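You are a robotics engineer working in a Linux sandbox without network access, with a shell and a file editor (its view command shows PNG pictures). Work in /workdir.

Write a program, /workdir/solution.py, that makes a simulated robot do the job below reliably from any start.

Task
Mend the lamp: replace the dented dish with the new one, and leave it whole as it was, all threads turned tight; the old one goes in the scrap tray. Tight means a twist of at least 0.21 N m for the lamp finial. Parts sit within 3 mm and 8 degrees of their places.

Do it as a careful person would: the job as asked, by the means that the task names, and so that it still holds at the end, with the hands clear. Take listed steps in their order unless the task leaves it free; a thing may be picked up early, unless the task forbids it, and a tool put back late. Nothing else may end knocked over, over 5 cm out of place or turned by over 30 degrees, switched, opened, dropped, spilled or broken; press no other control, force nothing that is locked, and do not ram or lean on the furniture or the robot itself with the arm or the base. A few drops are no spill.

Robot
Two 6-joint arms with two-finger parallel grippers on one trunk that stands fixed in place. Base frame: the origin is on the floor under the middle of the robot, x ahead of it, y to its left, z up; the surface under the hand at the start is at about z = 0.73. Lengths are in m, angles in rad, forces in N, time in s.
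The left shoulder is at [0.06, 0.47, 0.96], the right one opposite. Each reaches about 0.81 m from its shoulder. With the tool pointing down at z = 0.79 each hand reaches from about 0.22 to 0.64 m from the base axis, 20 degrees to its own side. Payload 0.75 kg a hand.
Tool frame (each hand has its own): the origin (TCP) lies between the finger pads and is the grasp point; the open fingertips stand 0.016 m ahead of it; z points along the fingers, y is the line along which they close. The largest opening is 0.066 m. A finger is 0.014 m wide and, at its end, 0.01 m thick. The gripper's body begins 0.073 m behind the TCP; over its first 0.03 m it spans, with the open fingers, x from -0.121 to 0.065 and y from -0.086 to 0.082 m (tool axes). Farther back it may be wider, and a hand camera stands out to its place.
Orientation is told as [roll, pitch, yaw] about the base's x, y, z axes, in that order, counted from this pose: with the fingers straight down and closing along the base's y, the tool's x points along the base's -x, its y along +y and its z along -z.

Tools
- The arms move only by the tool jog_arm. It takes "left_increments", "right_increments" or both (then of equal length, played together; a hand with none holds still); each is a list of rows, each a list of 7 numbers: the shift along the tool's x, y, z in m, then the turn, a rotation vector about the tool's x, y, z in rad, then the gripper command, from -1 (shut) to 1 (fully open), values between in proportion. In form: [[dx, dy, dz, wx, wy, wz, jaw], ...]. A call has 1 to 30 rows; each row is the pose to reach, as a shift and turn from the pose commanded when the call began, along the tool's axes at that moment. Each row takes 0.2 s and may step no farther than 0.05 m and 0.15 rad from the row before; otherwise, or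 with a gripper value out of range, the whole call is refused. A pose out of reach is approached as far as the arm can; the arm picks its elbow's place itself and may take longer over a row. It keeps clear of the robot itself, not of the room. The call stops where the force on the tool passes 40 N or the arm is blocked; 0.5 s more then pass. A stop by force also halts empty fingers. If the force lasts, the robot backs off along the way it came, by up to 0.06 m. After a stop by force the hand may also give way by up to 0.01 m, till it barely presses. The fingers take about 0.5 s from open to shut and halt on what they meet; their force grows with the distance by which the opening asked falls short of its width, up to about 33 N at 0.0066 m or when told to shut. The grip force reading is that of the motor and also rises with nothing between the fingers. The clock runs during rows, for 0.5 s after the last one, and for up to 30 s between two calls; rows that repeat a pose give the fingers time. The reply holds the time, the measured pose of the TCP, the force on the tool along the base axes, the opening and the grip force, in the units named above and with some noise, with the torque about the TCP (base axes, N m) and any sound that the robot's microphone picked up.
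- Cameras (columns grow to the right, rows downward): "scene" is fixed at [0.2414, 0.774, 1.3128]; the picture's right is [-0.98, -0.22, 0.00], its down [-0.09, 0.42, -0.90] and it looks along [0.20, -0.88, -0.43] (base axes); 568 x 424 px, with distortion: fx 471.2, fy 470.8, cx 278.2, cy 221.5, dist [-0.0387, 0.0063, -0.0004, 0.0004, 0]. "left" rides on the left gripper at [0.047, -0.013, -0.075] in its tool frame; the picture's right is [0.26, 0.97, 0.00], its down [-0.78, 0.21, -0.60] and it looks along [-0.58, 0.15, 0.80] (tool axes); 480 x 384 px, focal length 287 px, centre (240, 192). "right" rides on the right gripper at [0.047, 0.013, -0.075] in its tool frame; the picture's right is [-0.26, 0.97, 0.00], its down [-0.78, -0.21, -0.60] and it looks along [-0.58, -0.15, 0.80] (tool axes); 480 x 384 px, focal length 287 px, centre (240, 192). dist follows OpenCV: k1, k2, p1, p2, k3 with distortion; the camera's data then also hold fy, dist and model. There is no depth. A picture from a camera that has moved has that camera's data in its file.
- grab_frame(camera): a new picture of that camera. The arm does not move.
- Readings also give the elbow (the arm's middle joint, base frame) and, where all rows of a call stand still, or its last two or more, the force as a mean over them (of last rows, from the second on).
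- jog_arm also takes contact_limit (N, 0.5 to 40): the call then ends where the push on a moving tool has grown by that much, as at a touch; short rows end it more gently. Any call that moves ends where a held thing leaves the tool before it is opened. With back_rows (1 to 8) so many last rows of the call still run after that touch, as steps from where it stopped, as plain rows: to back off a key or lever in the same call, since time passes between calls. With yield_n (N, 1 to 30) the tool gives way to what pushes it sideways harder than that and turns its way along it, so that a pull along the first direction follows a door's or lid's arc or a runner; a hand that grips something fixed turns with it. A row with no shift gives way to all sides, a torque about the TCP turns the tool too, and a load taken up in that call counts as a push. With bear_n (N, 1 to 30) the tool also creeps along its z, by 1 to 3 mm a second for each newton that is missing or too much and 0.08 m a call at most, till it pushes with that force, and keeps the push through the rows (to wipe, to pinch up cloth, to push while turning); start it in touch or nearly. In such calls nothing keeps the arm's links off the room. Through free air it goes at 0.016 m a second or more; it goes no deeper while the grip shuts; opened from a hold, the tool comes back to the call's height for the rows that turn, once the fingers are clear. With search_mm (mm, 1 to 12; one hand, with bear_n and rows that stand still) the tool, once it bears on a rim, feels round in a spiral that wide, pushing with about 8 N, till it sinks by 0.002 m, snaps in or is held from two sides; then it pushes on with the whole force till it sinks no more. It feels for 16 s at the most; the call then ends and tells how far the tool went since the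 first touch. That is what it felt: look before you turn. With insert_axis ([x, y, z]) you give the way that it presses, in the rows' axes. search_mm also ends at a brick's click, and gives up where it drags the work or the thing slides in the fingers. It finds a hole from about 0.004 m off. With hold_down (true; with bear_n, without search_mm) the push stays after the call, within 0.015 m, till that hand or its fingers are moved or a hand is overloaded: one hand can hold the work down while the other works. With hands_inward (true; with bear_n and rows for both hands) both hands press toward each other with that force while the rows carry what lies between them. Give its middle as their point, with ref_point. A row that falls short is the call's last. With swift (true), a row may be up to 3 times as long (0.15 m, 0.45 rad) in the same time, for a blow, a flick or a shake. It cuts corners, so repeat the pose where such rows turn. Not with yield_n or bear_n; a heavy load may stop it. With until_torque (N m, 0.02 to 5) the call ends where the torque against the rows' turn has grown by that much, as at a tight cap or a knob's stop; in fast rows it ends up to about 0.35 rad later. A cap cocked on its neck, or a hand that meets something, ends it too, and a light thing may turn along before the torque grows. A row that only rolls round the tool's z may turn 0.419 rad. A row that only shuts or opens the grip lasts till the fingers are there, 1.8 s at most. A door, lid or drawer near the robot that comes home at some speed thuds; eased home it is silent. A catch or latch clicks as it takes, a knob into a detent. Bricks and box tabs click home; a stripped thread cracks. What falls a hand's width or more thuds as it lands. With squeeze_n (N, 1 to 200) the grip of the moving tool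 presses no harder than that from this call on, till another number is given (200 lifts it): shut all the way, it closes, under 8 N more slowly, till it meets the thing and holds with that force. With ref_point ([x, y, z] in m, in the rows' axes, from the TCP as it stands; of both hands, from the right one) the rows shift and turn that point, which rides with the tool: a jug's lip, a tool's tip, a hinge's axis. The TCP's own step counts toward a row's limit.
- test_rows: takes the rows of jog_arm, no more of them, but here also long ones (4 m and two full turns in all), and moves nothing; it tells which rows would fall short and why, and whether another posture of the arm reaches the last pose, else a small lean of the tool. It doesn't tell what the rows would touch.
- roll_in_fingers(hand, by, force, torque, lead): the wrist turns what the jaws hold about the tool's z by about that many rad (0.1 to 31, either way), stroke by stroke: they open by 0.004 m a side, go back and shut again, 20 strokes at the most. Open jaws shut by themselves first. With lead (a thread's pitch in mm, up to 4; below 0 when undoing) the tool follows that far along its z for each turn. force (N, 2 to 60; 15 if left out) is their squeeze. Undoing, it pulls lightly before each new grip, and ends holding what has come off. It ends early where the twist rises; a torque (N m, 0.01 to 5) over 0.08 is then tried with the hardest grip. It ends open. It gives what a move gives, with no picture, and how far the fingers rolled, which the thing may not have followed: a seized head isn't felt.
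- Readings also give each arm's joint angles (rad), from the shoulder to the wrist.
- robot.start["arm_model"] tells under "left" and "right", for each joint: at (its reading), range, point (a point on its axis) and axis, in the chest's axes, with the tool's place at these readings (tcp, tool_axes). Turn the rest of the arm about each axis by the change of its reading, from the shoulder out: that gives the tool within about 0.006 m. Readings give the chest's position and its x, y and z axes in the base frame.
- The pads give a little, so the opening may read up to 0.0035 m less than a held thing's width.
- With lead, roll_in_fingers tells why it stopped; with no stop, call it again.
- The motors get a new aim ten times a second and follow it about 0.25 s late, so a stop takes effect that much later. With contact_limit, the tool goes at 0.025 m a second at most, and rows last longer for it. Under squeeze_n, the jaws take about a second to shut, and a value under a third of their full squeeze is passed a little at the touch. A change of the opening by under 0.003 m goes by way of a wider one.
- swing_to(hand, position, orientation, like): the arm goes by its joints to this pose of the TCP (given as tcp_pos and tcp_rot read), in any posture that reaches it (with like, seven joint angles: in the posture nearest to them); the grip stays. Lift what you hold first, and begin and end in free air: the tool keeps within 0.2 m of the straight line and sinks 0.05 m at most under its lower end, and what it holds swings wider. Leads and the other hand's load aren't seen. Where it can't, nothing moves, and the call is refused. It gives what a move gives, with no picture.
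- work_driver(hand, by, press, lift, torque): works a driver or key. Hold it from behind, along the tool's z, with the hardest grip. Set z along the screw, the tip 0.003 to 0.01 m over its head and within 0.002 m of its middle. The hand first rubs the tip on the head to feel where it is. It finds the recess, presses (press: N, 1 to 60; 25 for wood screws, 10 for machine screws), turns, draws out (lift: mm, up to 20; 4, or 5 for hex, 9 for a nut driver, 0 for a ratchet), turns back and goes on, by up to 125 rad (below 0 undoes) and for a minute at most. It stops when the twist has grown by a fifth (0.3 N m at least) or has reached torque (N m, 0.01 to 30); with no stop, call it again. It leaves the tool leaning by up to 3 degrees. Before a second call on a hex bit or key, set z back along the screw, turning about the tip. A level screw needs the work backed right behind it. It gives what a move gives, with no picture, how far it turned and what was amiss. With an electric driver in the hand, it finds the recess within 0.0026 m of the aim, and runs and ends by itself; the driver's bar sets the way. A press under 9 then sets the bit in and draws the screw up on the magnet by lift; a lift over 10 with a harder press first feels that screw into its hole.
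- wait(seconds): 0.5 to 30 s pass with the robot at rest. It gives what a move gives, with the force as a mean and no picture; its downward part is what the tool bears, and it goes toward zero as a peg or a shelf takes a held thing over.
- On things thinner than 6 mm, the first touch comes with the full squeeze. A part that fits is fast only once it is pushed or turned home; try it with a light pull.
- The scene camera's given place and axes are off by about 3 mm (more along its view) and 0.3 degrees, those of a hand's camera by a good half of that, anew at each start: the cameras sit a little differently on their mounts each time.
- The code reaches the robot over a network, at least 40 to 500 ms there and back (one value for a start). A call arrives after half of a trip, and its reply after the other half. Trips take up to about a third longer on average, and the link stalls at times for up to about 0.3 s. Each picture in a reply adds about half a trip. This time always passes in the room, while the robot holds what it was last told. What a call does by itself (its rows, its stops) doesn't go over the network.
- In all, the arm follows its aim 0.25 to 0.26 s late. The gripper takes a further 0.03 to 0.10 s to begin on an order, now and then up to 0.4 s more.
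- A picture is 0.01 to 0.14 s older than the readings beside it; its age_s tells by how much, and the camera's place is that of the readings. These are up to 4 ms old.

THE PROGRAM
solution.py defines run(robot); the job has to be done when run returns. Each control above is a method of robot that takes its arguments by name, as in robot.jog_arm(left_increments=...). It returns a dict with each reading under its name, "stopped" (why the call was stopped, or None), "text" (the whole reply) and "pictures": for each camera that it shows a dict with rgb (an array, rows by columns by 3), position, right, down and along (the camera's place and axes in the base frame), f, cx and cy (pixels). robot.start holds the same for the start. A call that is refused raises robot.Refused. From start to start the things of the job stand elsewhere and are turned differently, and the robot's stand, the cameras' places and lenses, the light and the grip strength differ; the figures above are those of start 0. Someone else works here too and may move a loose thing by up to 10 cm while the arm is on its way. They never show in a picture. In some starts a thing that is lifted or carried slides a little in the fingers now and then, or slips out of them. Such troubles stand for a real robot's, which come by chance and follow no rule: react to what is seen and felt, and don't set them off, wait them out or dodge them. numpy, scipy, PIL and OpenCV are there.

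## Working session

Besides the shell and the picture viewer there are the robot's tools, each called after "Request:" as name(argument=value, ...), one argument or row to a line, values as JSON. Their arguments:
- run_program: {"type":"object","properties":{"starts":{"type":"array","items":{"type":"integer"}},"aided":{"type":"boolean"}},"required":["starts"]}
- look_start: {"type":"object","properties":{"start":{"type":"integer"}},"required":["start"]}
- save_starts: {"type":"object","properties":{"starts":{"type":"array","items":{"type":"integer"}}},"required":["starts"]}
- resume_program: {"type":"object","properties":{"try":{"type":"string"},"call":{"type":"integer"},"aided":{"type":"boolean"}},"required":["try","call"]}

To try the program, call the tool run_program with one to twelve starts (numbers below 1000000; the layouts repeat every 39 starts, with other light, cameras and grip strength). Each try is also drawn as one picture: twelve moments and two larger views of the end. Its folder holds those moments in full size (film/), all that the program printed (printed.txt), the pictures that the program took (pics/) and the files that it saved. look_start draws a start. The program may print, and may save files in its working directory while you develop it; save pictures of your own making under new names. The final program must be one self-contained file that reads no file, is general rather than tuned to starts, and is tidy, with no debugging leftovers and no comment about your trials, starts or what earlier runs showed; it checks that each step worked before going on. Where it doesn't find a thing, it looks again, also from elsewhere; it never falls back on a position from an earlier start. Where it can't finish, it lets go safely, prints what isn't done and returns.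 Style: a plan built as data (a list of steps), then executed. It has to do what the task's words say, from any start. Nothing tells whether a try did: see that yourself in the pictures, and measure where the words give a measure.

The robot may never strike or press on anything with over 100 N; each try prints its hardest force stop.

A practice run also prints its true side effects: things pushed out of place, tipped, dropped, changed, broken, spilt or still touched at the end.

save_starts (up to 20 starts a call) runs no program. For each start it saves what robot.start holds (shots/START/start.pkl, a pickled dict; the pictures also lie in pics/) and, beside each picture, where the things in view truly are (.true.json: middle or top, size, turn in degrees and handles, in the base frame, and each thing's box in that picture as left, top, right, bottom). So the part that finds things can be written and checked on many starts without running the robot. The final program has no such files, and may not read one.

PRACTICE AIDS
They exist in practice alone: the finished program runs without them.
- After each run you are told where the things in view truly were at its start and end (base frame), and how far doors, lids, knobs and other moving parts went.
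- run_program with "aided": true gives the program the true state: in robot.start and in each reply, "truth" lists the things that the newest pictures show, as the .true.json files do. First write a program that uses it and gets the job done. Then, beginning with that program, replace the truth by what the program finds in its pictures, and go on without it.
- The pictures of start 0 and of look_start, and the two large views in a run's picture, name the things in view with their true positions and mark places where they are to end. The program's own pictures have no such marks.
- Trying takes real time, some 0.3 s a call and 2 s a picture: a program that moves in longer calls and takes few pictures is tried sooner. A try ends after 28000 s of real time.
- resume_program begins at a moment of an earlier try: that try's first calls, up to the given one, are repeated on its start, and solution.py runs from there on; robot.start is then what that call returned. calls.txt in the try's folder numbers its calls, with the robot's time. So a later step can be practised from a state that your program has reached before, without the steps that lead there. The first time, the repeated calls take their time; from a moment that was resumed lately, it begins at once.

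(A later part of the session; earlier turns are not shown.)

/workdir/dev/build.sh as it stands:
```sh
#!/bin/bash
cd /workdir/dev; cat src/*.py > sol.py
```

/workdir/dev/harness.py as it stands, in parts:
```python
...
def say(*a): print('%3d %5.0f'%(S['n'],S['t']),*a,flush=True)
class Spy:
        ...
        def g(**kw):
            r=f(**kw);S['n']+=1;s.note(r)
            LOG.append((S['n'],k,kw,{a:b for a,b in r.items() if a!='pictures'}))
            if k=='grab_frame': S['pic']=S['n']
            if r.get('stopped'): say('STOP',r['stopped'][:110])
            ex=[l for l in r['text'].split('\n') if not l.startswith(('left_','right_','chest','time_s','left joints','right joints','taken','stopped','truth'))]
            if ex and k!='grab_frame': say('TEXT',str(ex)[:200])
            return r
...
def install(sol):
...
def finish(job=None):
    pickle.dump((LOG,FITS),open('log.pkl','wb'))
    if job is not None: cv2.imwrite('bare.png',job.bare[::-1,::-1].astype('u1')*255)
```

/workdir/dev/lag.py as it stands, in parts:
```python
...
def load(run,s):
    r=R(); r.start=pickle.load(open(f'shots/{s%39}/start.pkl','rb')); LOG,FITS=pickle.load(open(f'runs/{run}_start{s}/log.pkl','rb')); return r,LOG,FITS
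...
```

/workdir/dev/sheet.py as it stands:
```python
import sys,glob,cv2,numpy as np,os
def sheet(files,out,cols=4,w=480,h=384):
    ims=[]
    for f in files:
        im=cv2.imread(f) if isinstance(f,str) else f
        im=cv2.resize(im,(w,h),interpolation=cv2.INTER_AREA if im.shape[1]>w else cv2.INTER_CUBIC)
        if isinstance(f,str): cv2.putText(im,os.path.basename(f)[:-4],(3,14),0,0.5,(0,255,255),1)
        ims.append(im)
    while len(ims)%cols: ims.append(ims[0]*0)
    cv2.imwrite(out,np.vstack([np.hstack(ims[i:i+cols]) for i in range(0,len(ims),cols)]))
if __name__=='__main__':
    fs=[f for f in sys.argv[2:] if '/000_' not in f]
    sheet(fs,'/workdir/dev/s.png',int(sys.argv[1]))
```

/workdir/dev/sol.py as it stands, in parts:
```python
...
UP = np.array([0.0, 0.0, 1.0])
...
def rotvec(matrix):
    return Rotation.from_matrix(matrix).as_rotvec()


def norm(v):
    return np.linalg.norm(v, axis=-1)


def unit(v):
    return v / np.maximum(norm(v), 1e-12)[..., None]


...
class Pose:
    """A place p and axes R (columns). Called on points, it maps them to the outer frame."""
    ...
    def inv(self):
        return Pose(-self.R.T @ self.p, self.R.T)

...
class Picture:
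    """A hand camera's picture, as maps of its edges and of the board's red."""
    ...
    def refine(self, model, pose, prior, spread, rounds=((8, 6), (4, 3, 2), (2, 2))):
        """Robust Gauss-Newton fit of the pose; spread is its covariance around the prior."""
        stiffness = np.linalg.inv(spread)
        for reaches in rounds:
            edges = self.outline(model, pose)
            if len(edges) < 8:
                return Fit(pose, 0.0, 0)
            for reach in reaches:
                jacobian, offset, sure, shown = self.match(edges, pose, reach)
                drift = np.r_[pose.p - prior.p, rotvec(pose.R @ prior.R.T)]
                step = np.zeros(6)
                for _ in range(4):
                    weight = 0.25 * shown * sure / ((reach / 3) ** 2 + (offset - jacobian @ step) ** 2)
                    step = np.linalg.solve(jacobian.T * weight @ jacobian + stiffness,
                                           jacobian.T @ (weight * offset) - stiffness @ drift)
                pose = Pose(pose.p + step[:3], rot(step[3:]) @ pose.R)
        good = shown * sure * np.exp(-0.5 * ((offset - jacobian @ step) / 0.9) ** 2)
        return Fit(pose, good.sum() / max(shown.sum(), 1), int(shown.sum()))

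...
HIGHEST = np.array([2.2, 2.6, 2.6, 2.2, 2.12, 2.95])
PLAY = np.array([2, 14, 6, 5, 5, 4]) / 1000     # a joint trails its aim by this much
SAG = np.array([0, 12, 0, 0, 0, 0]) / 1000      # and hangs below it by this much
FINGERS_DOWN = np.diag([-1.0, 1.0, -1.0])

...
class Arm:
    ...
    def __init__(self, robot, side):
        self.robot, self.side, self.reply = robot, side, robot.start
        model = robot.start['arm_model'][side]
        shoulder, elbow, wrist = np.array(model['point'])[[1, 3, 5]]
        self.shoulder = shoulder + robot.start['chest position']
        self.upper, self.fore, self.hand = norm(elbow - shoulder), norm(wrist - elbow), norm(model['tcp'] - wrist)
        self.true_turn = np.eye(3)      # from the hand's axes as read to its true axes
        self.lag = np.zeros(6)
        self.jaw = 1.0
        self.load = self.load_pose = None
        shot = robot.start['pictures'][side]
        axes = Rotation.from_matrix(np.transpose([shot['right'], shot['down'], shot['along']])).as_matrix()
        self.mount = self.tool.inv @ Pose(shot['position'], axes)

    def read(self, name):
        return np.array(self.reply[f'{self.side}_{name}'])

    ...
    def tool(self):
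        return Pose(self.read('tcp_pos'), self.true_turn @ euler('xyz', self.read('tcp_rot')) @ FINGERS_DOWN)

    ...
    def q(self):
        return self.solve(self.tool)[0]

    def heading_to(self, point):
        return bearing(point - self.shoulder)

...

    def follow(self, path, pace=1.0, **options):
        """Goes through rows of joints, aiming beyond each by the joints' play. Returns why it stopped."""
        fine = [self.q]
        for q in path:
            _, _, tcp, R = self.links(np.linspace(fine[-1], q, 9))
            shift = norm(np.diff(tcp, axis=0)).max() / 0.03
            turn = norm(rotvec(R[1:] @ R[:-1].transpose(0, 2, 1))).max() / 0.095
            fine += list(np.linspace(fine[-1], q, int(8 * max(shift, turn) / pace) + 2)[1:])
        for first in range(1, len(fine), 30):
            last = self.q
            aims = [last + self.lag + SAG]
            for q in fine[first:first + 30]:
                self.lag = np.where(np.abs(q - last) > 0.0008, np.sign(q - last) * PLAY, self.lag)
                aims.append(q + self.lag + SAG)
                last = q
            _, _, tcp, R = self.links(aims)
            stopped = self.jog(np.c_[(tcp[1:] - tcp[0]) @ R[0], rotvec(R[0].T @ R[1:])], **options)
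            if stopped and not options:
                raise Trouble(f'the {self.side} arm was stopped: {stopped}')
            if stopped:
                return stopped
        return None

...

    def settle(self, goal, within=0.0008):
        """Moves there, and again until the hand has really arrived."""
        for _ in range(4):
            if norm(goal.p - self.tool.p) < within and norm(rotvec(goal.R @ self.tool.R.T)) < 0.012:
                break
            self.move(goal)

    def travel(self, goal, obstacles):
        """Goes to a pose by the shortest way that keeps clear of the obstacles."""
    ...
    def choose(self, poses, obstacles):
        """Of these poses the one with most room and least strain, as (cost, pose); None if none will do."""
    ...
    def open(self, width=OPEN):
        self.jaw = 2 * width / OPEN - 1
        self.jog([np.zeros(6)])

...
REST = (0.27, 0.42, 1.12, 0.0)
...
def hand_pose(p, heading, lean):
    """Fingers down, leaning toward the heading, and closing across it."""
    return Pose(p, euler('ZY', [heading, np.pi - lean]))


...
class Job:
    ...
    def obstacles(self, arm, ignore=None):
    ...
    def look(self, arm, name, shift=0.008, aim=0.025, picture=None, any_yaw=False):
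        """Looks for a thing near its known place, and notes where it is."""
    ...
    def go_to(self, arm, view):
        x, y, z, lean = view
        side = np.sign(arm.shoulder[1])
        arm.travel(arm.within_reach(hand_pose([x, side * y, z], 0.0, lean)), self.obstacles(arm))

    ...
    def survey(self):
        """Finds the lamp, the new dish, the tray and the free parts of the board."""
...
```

View /workdir/dev/s.png

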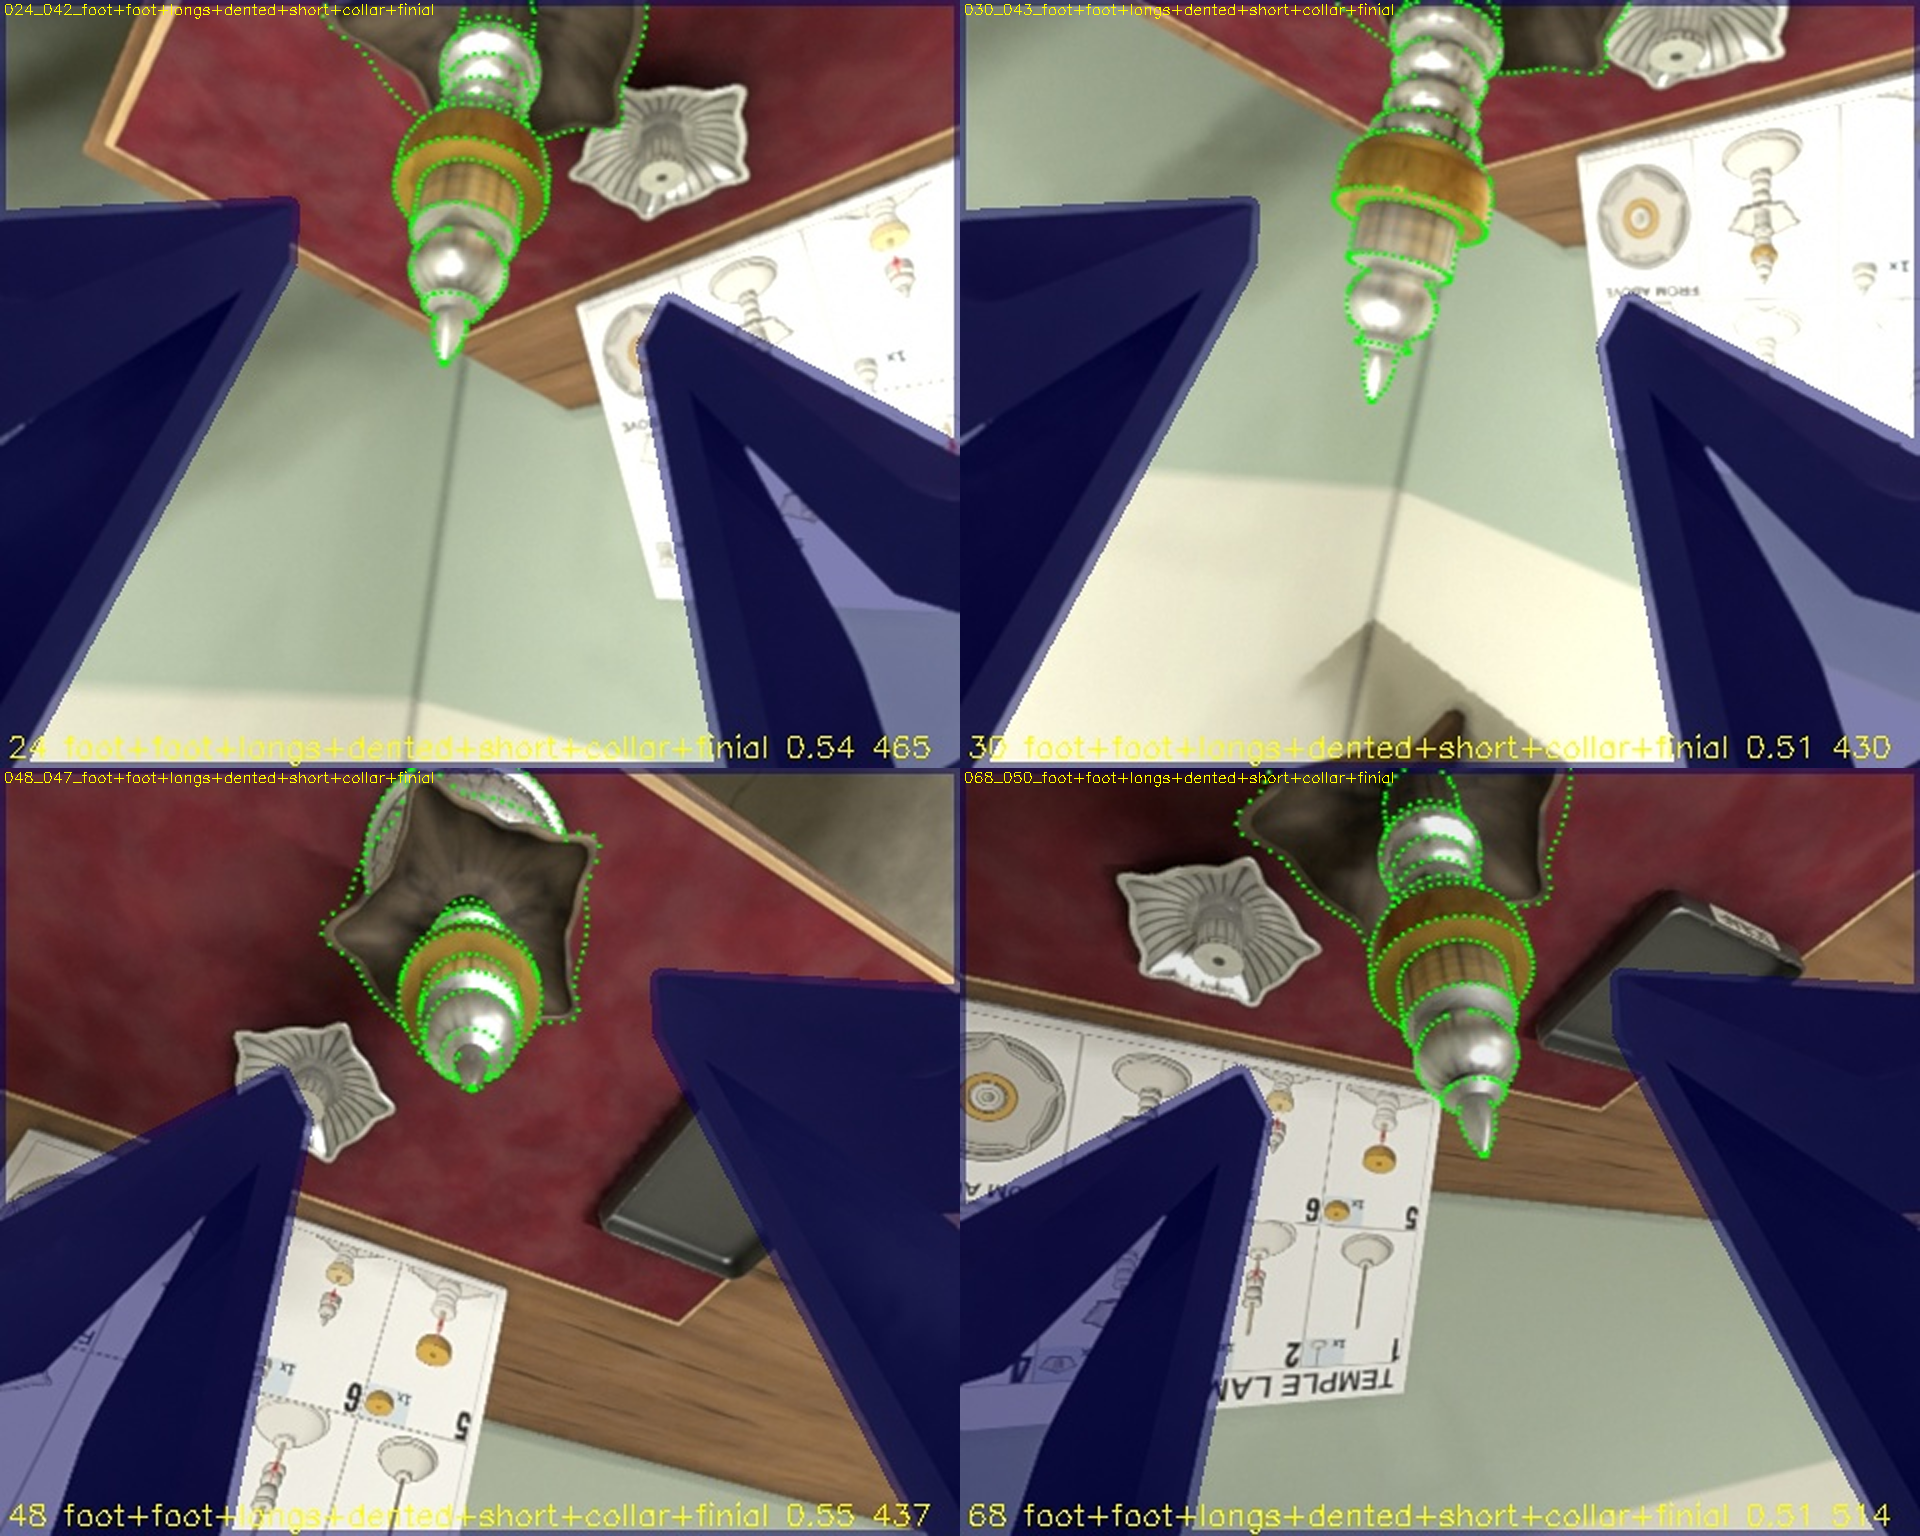

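```bash
cd /workdir; grep -l dist shots/*/pics/*left.json shots/*/pics/*right.json | wc -l; python - <<'E'
import json,glob
import numpy as np
v=[json.load(open(f)) for f in glob.glob('/workdir/shots/*/pics/000_left.json')]
print(v[0]); print(np.ptp([x['f'] for x in v]),np.ptp([x['cx'] for x in v]))
print(open('/workdir/shots/0/pics/000_right.true.json').read()[:1500])
E
python - <<'E'
import sys; sys.path.insert(0,'/workdir/dev')
from sheet import *
fs=sum([glob.glob(f'/workdir/runs/015_start{s}/fits/{n}_*foot*') for s,n in((0,'007'),(0,'011'),(0,'040'),(0,'054'),(0,'061'),(0,'080'),(4,'019'),(4,'035'),(4,'044'),(4,'050'),(5,'051'),(5,'057'))],[])
sheet(fs,'/workdir/dev/s.png',4)
E
```

```text
0
{'position': [0.2378, 0.0333, 1.143], 'right': [-0.2523, 0.9675, 0.019], 'down': [0.7816, 0.1922, 0.5934], 'along': [0.5705, 0.1646, -0.8046], 'f': 287.0, 'cx': 240.0, 'cy': 192.0, 'age_s': 0.021}
0.0 0.0
{"time_s": 0.0, "things": [{"name": "lamp foot", "centre": [0.403, -0.126, 0.847], "size": [0.116, 0.116, 0.204], "yaw": -45.0, "tilt": 0, "foot_top_z": [0.745, 0.948], "box": [310, 0, 401, 88]}, {"name": "long stem", "centre": [0.403, -0.126, 0.818], "size": [0.03, 0.03, 0.058], "yaw": -45.0, "tilt": 0, "foot_top_z": [0.789, 0.847], "box": [357, 37, 409, 56]}, {"name": "dish", "centre": [0.57, -0.162, 0.765], "size": [0.104, 0.099, 0.04], "yaw": -94.0, "tilt": 0, "foot_top_z": [0.745, 0.785], "box": [308, 142, 360, 196]}, {"name": "short stem", "centre": [0.403, -0.126, 0.905], "size": [0.03, 0.03, 0.036], "yaw": -45.0, "tilt": 0, "foot_top_z": [0.887, 0.923], "box": [399, 37, 439, 78]}, {"name": "lotus collar", "centre": [0.403, -0.126, 0.932], "size": [0.043, 0.043, 0.018], "yaw": -45.0, "tilt": 0, "foot_top_z": [0.923, 0.941], "box": [420, 34, 480, 102]}, {"name": "lamp finial",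 "centre": [0.403, -0.126, 0.967], "size": [0.029, 0.029, 0.052], "yaw": -45.0, "tilt": 0, "foot_top_z": [0.941, 0.993], "box": [438, 47, 480, 100]}, {"name": "dented dish", "centre": [0.403, -0.126, 0.867], "size": [0.104, 0.099, 0.04], "yaw": -45.0, "tilt": 0, "foot_top_z": [0.847, 0.887], "box": [350, 0, 465, 109]}, {"name": "scrap tray", "top": [0.512, 0.16, 0.749], "size": [0.144, 0.144], "yaw": -90.0}, {"name": "red work board", "centre": [0.499, -0.115, 0.737], "size": [0.74, 0.37, 0.015], "yaw": -90.0, "tilt": 0, "foot_top_z": [0.73, 0.745], "box": [66, 0, 480, 255]}, {"name": "scrap tray",
```

View /workdir/dev/s.png

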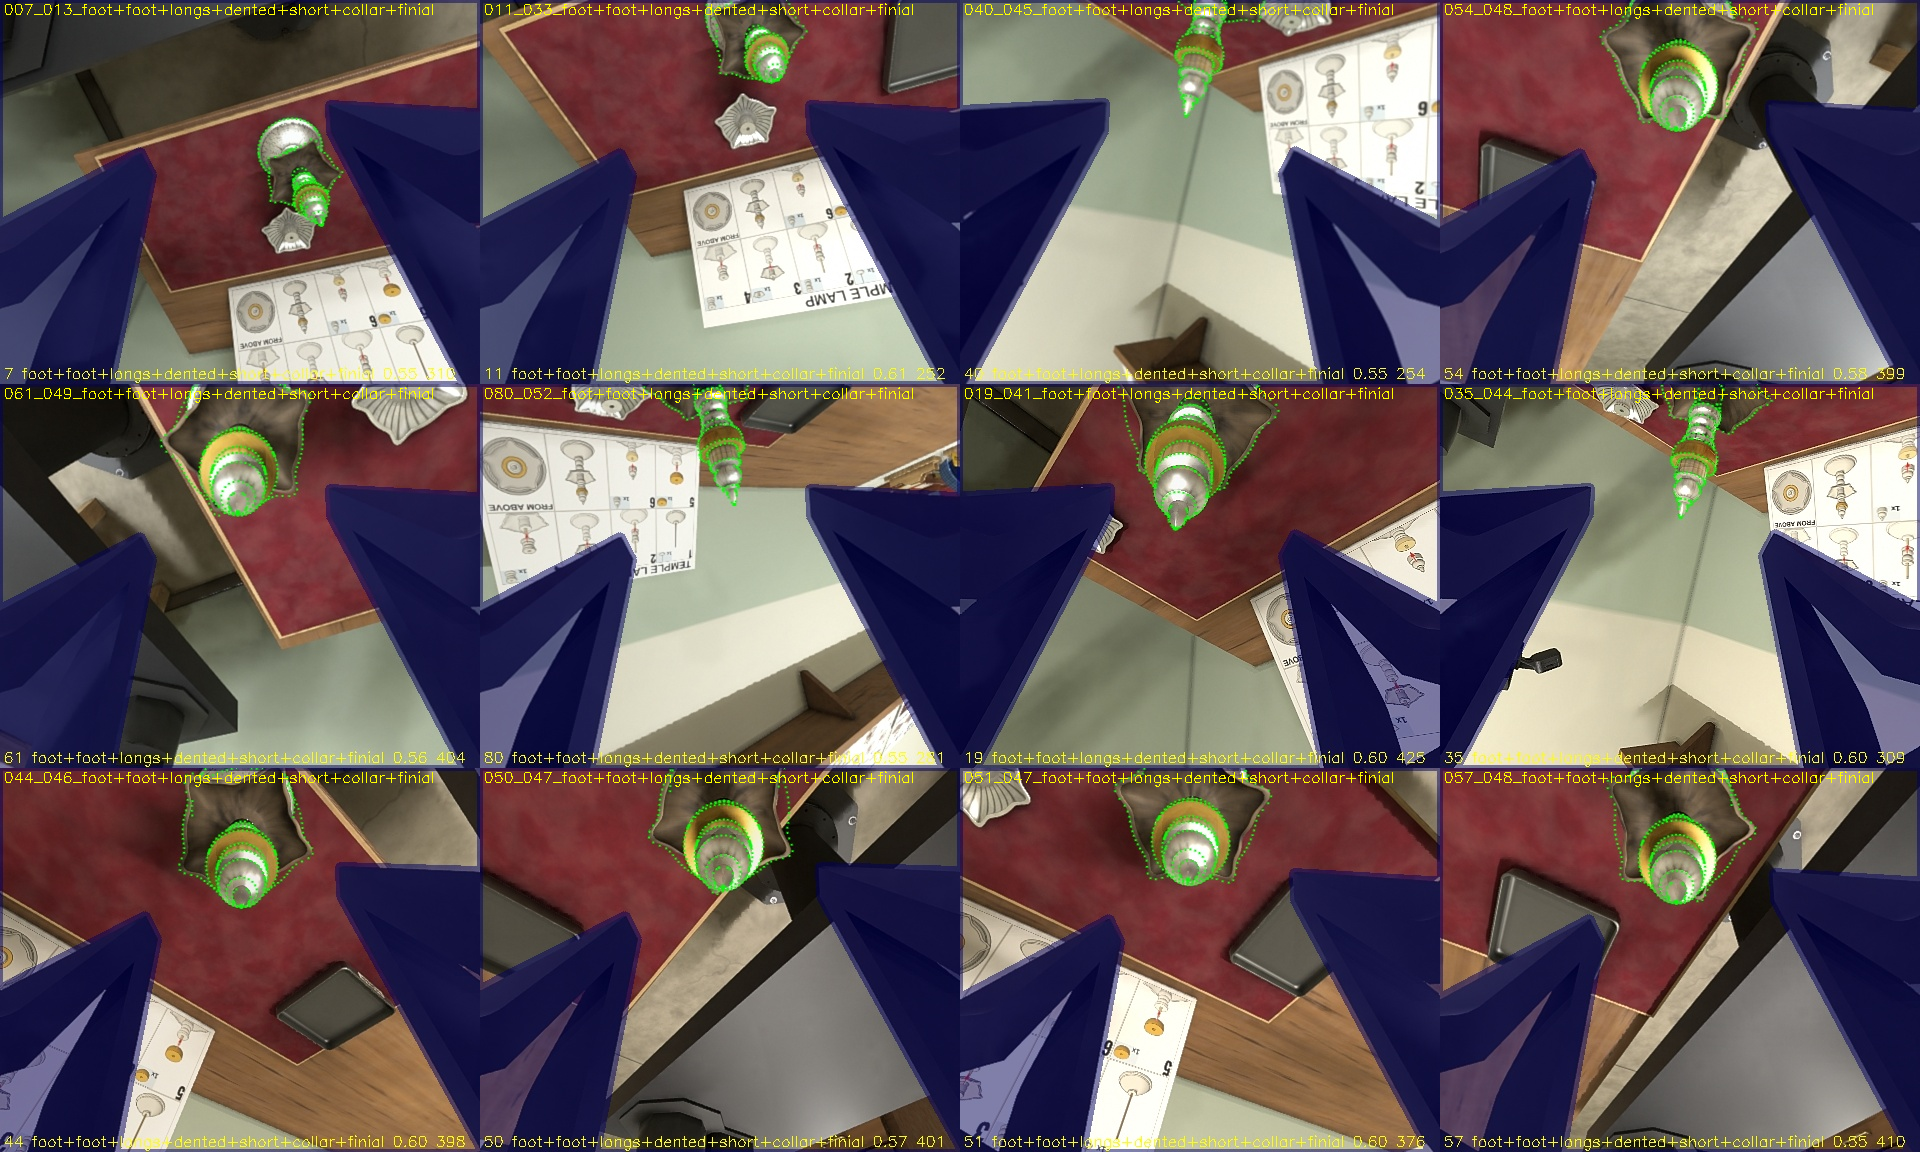

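```bash
cd /workdir; python - <<'E'
import re
p='dev/src/d_arm.py';s=open(p).read()
s=s.replace('''PLAY = np.array([2, 14, 6, 5, 5, 4]) / 1000     # a joint trails its aim by this much
SAG = np.array([0, 12, 0, 0, 0, 0]) / 1000      # and hangs below it by this much
''','')
s=s.replace("self.lag = np.zeros(6)","self.ways = np.zeros(6)         # which way each joint last moved")
s=s.replace('''    def follow(self, path, pace=1.0, **options):''','''    def aim_for(self, q):
        """A joint trails its aim by its play. The shoulder's play and sag grow with the arm's lever."""
        lever = self.upper * np.cos(q[1]) + self.fore * np.cos(q[1] - q[2])
        play, sag = np.array([[2, 1.5 + 22 * lever, 5.5, 4, 4, 3], [0, 40 * lever, 0, 0, 0, 0]]) / 1000
        return q + self.ways * play + sag

    def follow(self, path, pace=1.0, **options):''')
s=s.replace("aims = [last + self.lag + SAG]","aims = [self.aim_for(last)]")
s=s.replace('''self.lag = np.where(np.abs(q - last) > 0.0008, np.sign(q - last) * PLAY, self.lag)
                aims.append(q + self.lag + SAG)''','''self.ways = np.where(np.abs(q - last) > 0.0008, np.sign(q - last), self.ways)
                aims.append(self.aim_for(q))''')
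s=s.replace('''        for _ in range(4):
            if norm(goal.p - self.tool.p) < within and norm(rotvec(goal.R @ self.tool.R.T)) < 0.012:
                break''','''        for _ in range(5):
            if norm((goal.p - self.tool.p) * [1, 1, 0.6]) < within and norm(rotvec(goal.R @ self.tool.R.T)) < 0.015:
                break''').replace("within=0.0008","within=0.001")
open(p,'w').write(s)
E
bash dev/build.sh
cat > solution.py <<'E'
import sys; sys.path.insert(0,'/workdir/dev')
import harness as H, sol
from sol import *
def viewpose(a,target,dist,h,lean,v=120):
    R=hand_pose([0,0,0],h,lean).R; cam=Pose([0,0,0],R)@a.mount
    ray=cam.R@unit(np.array([0,(v-192)/287,1]))
    return Pose(target-dist*ray-cam.p,R)
def run(robot):
    H.install(sol); robot=H.Spy(robot); job=Job(robot)
    try:
        job.survey()
        for a,o in(job.arms,job.arms[::-1]):
            job.go_to(o,REST)
            for n,z,views in(('lamp',.125,[(.3,dh,l) for l in(.8,.45,.1) for dh in(-.9,0,.9)]+[(.25,2,-.1),(.25,-2,-.1)]),('new dish',.02,[(.15,dh,l) for l in(.5,.1,-.3) for dh in(-1.2,0,1.2)])):
                if n!='lamp' and a is job.left: continue
                for d,dh,lean in views:
                    L=job.at[n].p;g=viewpose(a,L+z*UP,d,a.heading_to(L)+dh,lean,150)
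                    if a.choose([g],job.obstacles(a)) is None or g.p[2]<.79: continue
                    H.say('view',a.side,n,dh,lean)
                    try: a.travel(g,job.obstacles(a))
                    except Trouble as e: H.say(e);continue
                    e=a.tool.p-g.p;c=H.S['n']; a.settle(g);H.say('arrived',e*1000,(a.tool.p-g.p)*1000,H.S['n']-c)
                    job.look(a,n,.012,.035)
    except Exception: H.traceback.print_exc(file=sys.stdout)
    H.finish(job)
E
```

```text
(no output)
```

Request:
run_program(
  starts=[4,7],
  aided=true,
)

```text
start 4: the program ran to its end; ended at 251 s after 137 calls; force stops 0; side effects: none; picture: runs/016_start4/film.png
truly, at the start (base frame, m): lamp foot middle [0.334, -0.052, 0.847], turned -77.0 degrees; long stem middle [0.334, -0.052, 0.818], turned -77.0 degrees; dish middle [0.329, -0.289, 0.765], turned -11.0 degrees; short stem middle [0.334, -0.052, 0.905], turned -77.0 degrees; lotus collar middle [0.334, -0.052, 0.932], turned -77.0 degrees; lamp finial middle [0.334, -0.052, 0.967], turned -77.0 degrees; dented dish middle [0.334, -0.052, 0.867], turned -77.0 degrees; scrap tray top [0.462, 0.273, 0.749], turned -90.0 degrees; red work board middle [0.444, -0.002, 0.737], turned -90.0 degrees; scrap tray middle [0.462, 0.273, 0.757], turned -90.0 degrees
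truly, at the end (base frame, m): lamp foot middle [0.334, -0.052, 0.847], turned -77.0 degrees; long stem middle [0.334, -0.052, 0.818], turned -77.0 degrees; dish middle [0.329, -0.289, 0.765], turned -11.0 degrees; short stem middle [0.334, -0.052, 0.905], turned -77.0 degrees; lotus collar middle [0.334, -0.052, 0.932], turned -77.0 degrees; lamp finial middle [0.334, -0.052, 0.967], turned -77.0 degrees; dented dish middle [0.334, -0.052, 0.867], turned -77.0 degrees; red work board middle [0.444, -0.002, 0.737], turned -90.0 degrees; scrap tray middle [0.462, 0.273, 0.757], turned -90.0 degrees
 ] [ 0.6 -1.2  1.3] 5
 89   162   fit foot+foot+longs+dented+short+collar+finial 0.58 490 d [ 1.7 -3.9 -0.7] [-0.6  0.2  0.8] 0.4s
 89   162  seen r lamp [332.3 -53.3 744.2] err [-1.7 -1.3 -1.3] E [ 0.2 -0.5 -0. ]
 89   162 view right lamp -2 -0.1
 93   176 arrived [-0.2 -4.   0.7] [0.5 0.2 1.2] 2
 94   176   fit foot+foot+longs+dented+short+collar+finial 0.61 490 d [ 2.2  2.  -0.6] [0.1 0.  0.4] 0.5s
 94   176  seen r lamp [334.5 -51.8 743.7] err [ 0.5  0.2 -1.8] E [ 0.1 -0.5 -0. ]
 94   176 view right new dish -1.2 0.5
 99   186 arrived [-0.7  2.9 -1.3] [-0.6  0.4  0.7] 4
100   186   fit dented 0.77 265 d [ -2.8 -13.5  -0.4] [-1.4 -0.  -1.6] 0.4s
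100   186  seen r new dish [ 329.1 -291.5  744.3] err [ 0.1 -2.5 -0.7] E [ 1.5 -0.5 -0. ]
100   186 view right new dish 1.2 0.5
107   201 arrived [ 2.5 -0.5  2.8] [-0.3 -0.4 -0.1] 5
108   201   fit dented 0.77 275 d [2.7 5.2 4. ] [ 2.4 -1.1  0.5] 0.4s
108   201  seen r new dish [ 330.7 -288.7  746.1] err [1.7 0.3 1.1] E [-1.   0.6 -0. ]
108   201 view right new dish -1.2 0.1
113   213 arrived [-0.5 -2.  -3.2] [ 0.3 -0.3  0.2] 3
114   213   fit dented 0.77 301 d [-3.  -3.2 -1. ] [-1.5  0.9  0. ] 0.2s
114   213  seen r new dish [ 329.  -289.9  744.8] err [-0.  -0.9 -0.2] E [ 0.5 -0.4 -0. ]
114   213 view right new dish 0 0.1
119   221 arrived [0.2 1.  1.6] [-0.6 -0.3  0.4] 4
120   221   fit dented 0.76 303 d [0.3 0.3 0.6] [ 0.5 -0.1  0. ] 0.1s
120   221  seen r new dish [ 329.1 -290.2  745.3] err [ 0.1 -1.2  0.3] E [ 0.1 -0.3 -0. ]
120   221 view right new dish 1.2 0.1
125   230 arrived [2.4 1.7 2.2] [0.5 0.5 0.1] 4
126   230   fit dented 0.75 302 d [0.3 1.2 0. ] [ 0.4 -0.1  0.2] 0.1s
126   230  seen r new dish [ 329.3 -289.5  745.1] err [ 0.3 -0.5  0.1] E [-0.3 -0.2 -0. ]
126   230 view right new dish -1.2 -0.3
127   237 arrived [ 0.4 -0.4  0.7] [ 0.4 -0.4  0.7] 0
128   237   fit dented 0.83 271 d [0.1 1.  0.9] [0.1 0.2 0. ] 0.4s
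128   237  seen r new dish [ 329.6 -288.6  746. ] err [0.6 0.4 1. ] E [-0.4 -0.4 -0. ]
128   237 view right new dish 0 -0.3
129   242 arrived [-0.2 -0.5 -0.5] [-0.2 -0.5 -0.5] 0
130   242   fit dented 0.76 276 d [-1.2 -0.4 -0.5] [-0.3  0.  -0.2] 0.6s
130   242  seen r new dish [ 328.4 -288.5  745.5] err [-0.6  0.5  0.5] E [-0.1 -0.4 -0. ]
130   242 view right new dish 1.2 -0.3
136   251 arrived [ 0.3  0.8 -0.9] [1.7 0.8 0.2] 5
137   251   fit dented 0.83 278 d [-0.  -2.2 -0.3] [-0.3  0.4 -0. ] 1.7s
137   251  seen r new dish [ 328.9 -290.2  745.2] err [-0.1 -1.2  0.2] E [ 0.2 -0.7 -0. ]

start 7: the program ran to its end; ended at 194 s after 99 calls; force stops 0; side effects: none; picture: runs/016_start7/film.png
truly, at the start (base frame, m): lamp foot middle [0.411, -0.041, 0.847], turned -38.0 degrees; long stem middle [0.411, -0.041, 0.818], turned -38.0 degrees; dish middle [0.432, -0.223, 0.765], turned 70.0 degrees; short stem middle [0.411, -0.041, 0.905], turned -38.0 degrees; lotus collar middle [0.411, -0.041, 0.932], turned -38.0 degrees; lamp finial middle [0.411, -0.041, 0.967], turned -38.0 degrees; dented dish middle [0.411, -0.041, 0.867], turned -38.0 degrees; scrap tray top [0.417, 0.202, 0.749], turned -90.0 degrees; scrap tray middle [0.417, 0.202, 0.757], turned -90.0 degrees; red work board middle [0.4, -0.073, 0.737], turned -90.0 degrees
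truly, at the end (base frame, m): lamp foot middle [0.411, -0.041, 0.847], turned -38.0 degrees; long stem middle [0.411, -0.041, 0.818], turned -38.0 degrees; dish middle [0.432, -0.223, 0.765], turned 70.0 degrees; short stem middle [0.411, -0.041, 0.905], turned -38.0 degrees; lotus collar middle [0.411, -0.041, 0.932], turned -38.0 degrees; lamp finial middle [0.411, -0.041, 0.967], turned -38.0 degrees; dented dish middle [0.411, -0.041, 0.867], turned -38.0 degrees; scrap tray top [0.417, 0.202, 0.749], turned -90.0 degrees; red work board middle [0.4, -0.073, 0.737], turned -90.0 degrees; leaflet middle [0.702, -0.059, 0.863], turned -89.0 degrees; scrap tray middle [0.417, 0.202, 0.757], turned -90.0 degrees
 d [ 3.6 -2.5  1.4] [-0.2 -0.3 -0.1] 0.6s
 59   125  seen r lamp [410.7 -37.3 745.7] err [-0.3  3.7  0.2] E [-1.1  1.2 -0. ]
 59   125 view right lamp 0.9 0.45
 65   133 arrived [ 0.6 -2.6  1.5] [-0.3 -1.  -0.2] 5
 66   133   fit foot+foot+longs+dented+short+collar+finial 0.57 574 d [ 3.3 -6.2 -4.8] [-0.8 -0.  -1.1] 0.3s
 66   133  seen r lamp [414.  -40.1 743. ] err [ 3.   0.9 -2.5] E [-0.3  1.2 -0. ]
 66   133 view right lamp -0.9 0.1
 72   144 arrived [1.  0.4 0.8] [ 1.   1.  -2.4] 5
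 73   144   fit foot+foot+longs+dented+short+collar+finial 0.51 473 d [-6.   5.7  2.1] [0.7 0.1 1.2] 0.4s
 73   144  seen r lamp [408.4 -37.7 745.6] err [-2.6  3.3  0.1] E [-1.   1.1 -0. ]
 73   144 view right lamp 0 0.1
 78   151 arrived [-2.4  0.6  0.5] [-0.2 -0.3  0.4] 4
 79   151   fit foot+foot+longs+dented+short+collar+finial 0.53 459 d [ 3.  -1.4  0.3] [-0.2 -0.4  0. ] 0.3s
 79   151  seen r lamp [409.4 -38.2 745.5] err [-1.6  2.8 -0. ] E [-0.8  1.5 -0. ]
 79   151 view right lamp 0.9 0.1
 82   156 arrived [-0.2 -1.2  0.5] [-0.1  0.5 -0.2] 2
 83   156   fit foot+foot+longs+dented+short+collar+finial 0.61 475 d [ 1.7 -1.6  0.9] [ 0.  -0.  -0.1] 0.3s
 83   156  seen r lamp [411.1 -40.  746.3] err [0.1 1.  0.8] E [-0.8  1.5 -0. ]
 83   156 view right new dish 1.2 0.5
 85   161 arrived [2.1 3.4 0.7] [-0.   0.2 -1. ] 1
 86   161   fit dented 0.77 276 d [ 2.8 -5.5 -2.8] [-1.   0.6  0. ] 0.3s
 86   161  seen r new dish [ 431.9 -222.7  744. ] err [-0.1  0.3 -1. ] E [0.2 0.9 0. ]
 86   161 view right new dish -1.2 0.1
 89   172 arrived [0.9 1.  1. ] [ 0.2  0.3 -0.5] 1
 90   172   fit dented 0.78 303 d [-1.   4.7  1.6] [ 0.7 -0.5  0.7] 0.2s
 90   172  seen r new dish [ 430.4 -218.9  745.7] err [-1.6  4.1  0.7] E [-0.5  1.4 -0. ]
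 90   172 view right new dish 0 0.1
 92   178 arrived [-0.5  1.4  0.6] [ 0.5 -0.6 -0.4] 1
 93   178   fit dented 0.77 301 d [ 0.1 -0.9  0.3] [ 0.  -0.2 -0.3] 0.2s
 93   178  seen r new dish [ 430.3 -219.9  745.9] err [-1.7  3.1  0.9] E [-0.5  1.5 -0. ]
 93   178 view right new dish 1.2 0.1
 94   184 arrived [-0.7  0.2  0.2] [-0.7  0.2  0.2] 0
 95   184   fit dented 0.77 300 d [ 1.  -1.5 -0.3] [-0.2  0.1  0.1] 0.2s
 95   184  seen r new dish [ 431.4 -221.1  745.7] err [-0.6  1.9  0.7] E [-0.3  1.4 -0. ]
 95   184 view right new dish -1.2 -0.3
 98   194 arrived [-0.5 -0.9 -0.5] [ 0.3  0.6 -1. ] 1
 99   194   fit dented 0.81 268 d [-0.9 -1.1 -1.2] [-0.7  0.3 -0.3] 0.5s
 99   194  seen r new dish [ 430.9 -221.2  744.4] err [-1.1  1.8 -0.6] E [0.4 1.2 0. ]
```

```bash
cd /workdir; cat > dev/data.py <<'E'
import sys,pickle,glob,os; sys.path.insert(0,'/workdir/dev')
import numpy as np,cv2,sol
from sol import *
from harness import draw
from sheet import sheet
np.set_printoptions(precision=1,suppress=True,linewidth=200)
def picfiles(d,LOG):
    fs=[f for f in sorted(glob.glob(d+'/pics/*.png'),key=lambda f:int(os.path.basename(f).split('_')[0])) if '/000_' not in f]
    ns=[n for n,k,kw,r in LOG if k=='grab_frame']
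    return dict(zip(ns,fs))
def picture(f,F):
    tool,cam=Pose(*F['tool']),Pose(*F['camera'])
    P=Picture(dict(rgb=cv2.imread(f)[:,:,::-1].copy(),f=287.,cx=240.,cy=192.),tool,tool.inv@cam);P.free=cv2.imdecode(F['free'],0);return P
def fits(dirs,want=lambda F:True):
    for d in dirs:
        LOG,FITS=pickle.load(open(d+'/log.pkl','rb'));pf=picfiles(d,LOG)
        for F in FITS:
            F['names']=[x[0][0] if x[0] else 'fingers' for x in F['model']];F['dir']=d
            if want(F): F['file']=pf[F['pic']];yield F
E
python - <<'E'
import sys; sys.path.insert(0,'/workdir/dev')
from data import *
L=list(fits(glob.glob('/workdir/runs/016*'),lambda F:'foot' in F['names'] and F['fit'][2]>.45 and F['fit'][3]>440))
print(len(L)); ims=[]
for F in L[::2][:12]:
    im=cv2.imread(F['file'])[0:300,120:360];ims.append(im)
sheet(ims,'/workdir/dev/s.png',4,480,600)
E
```

```text
31
```

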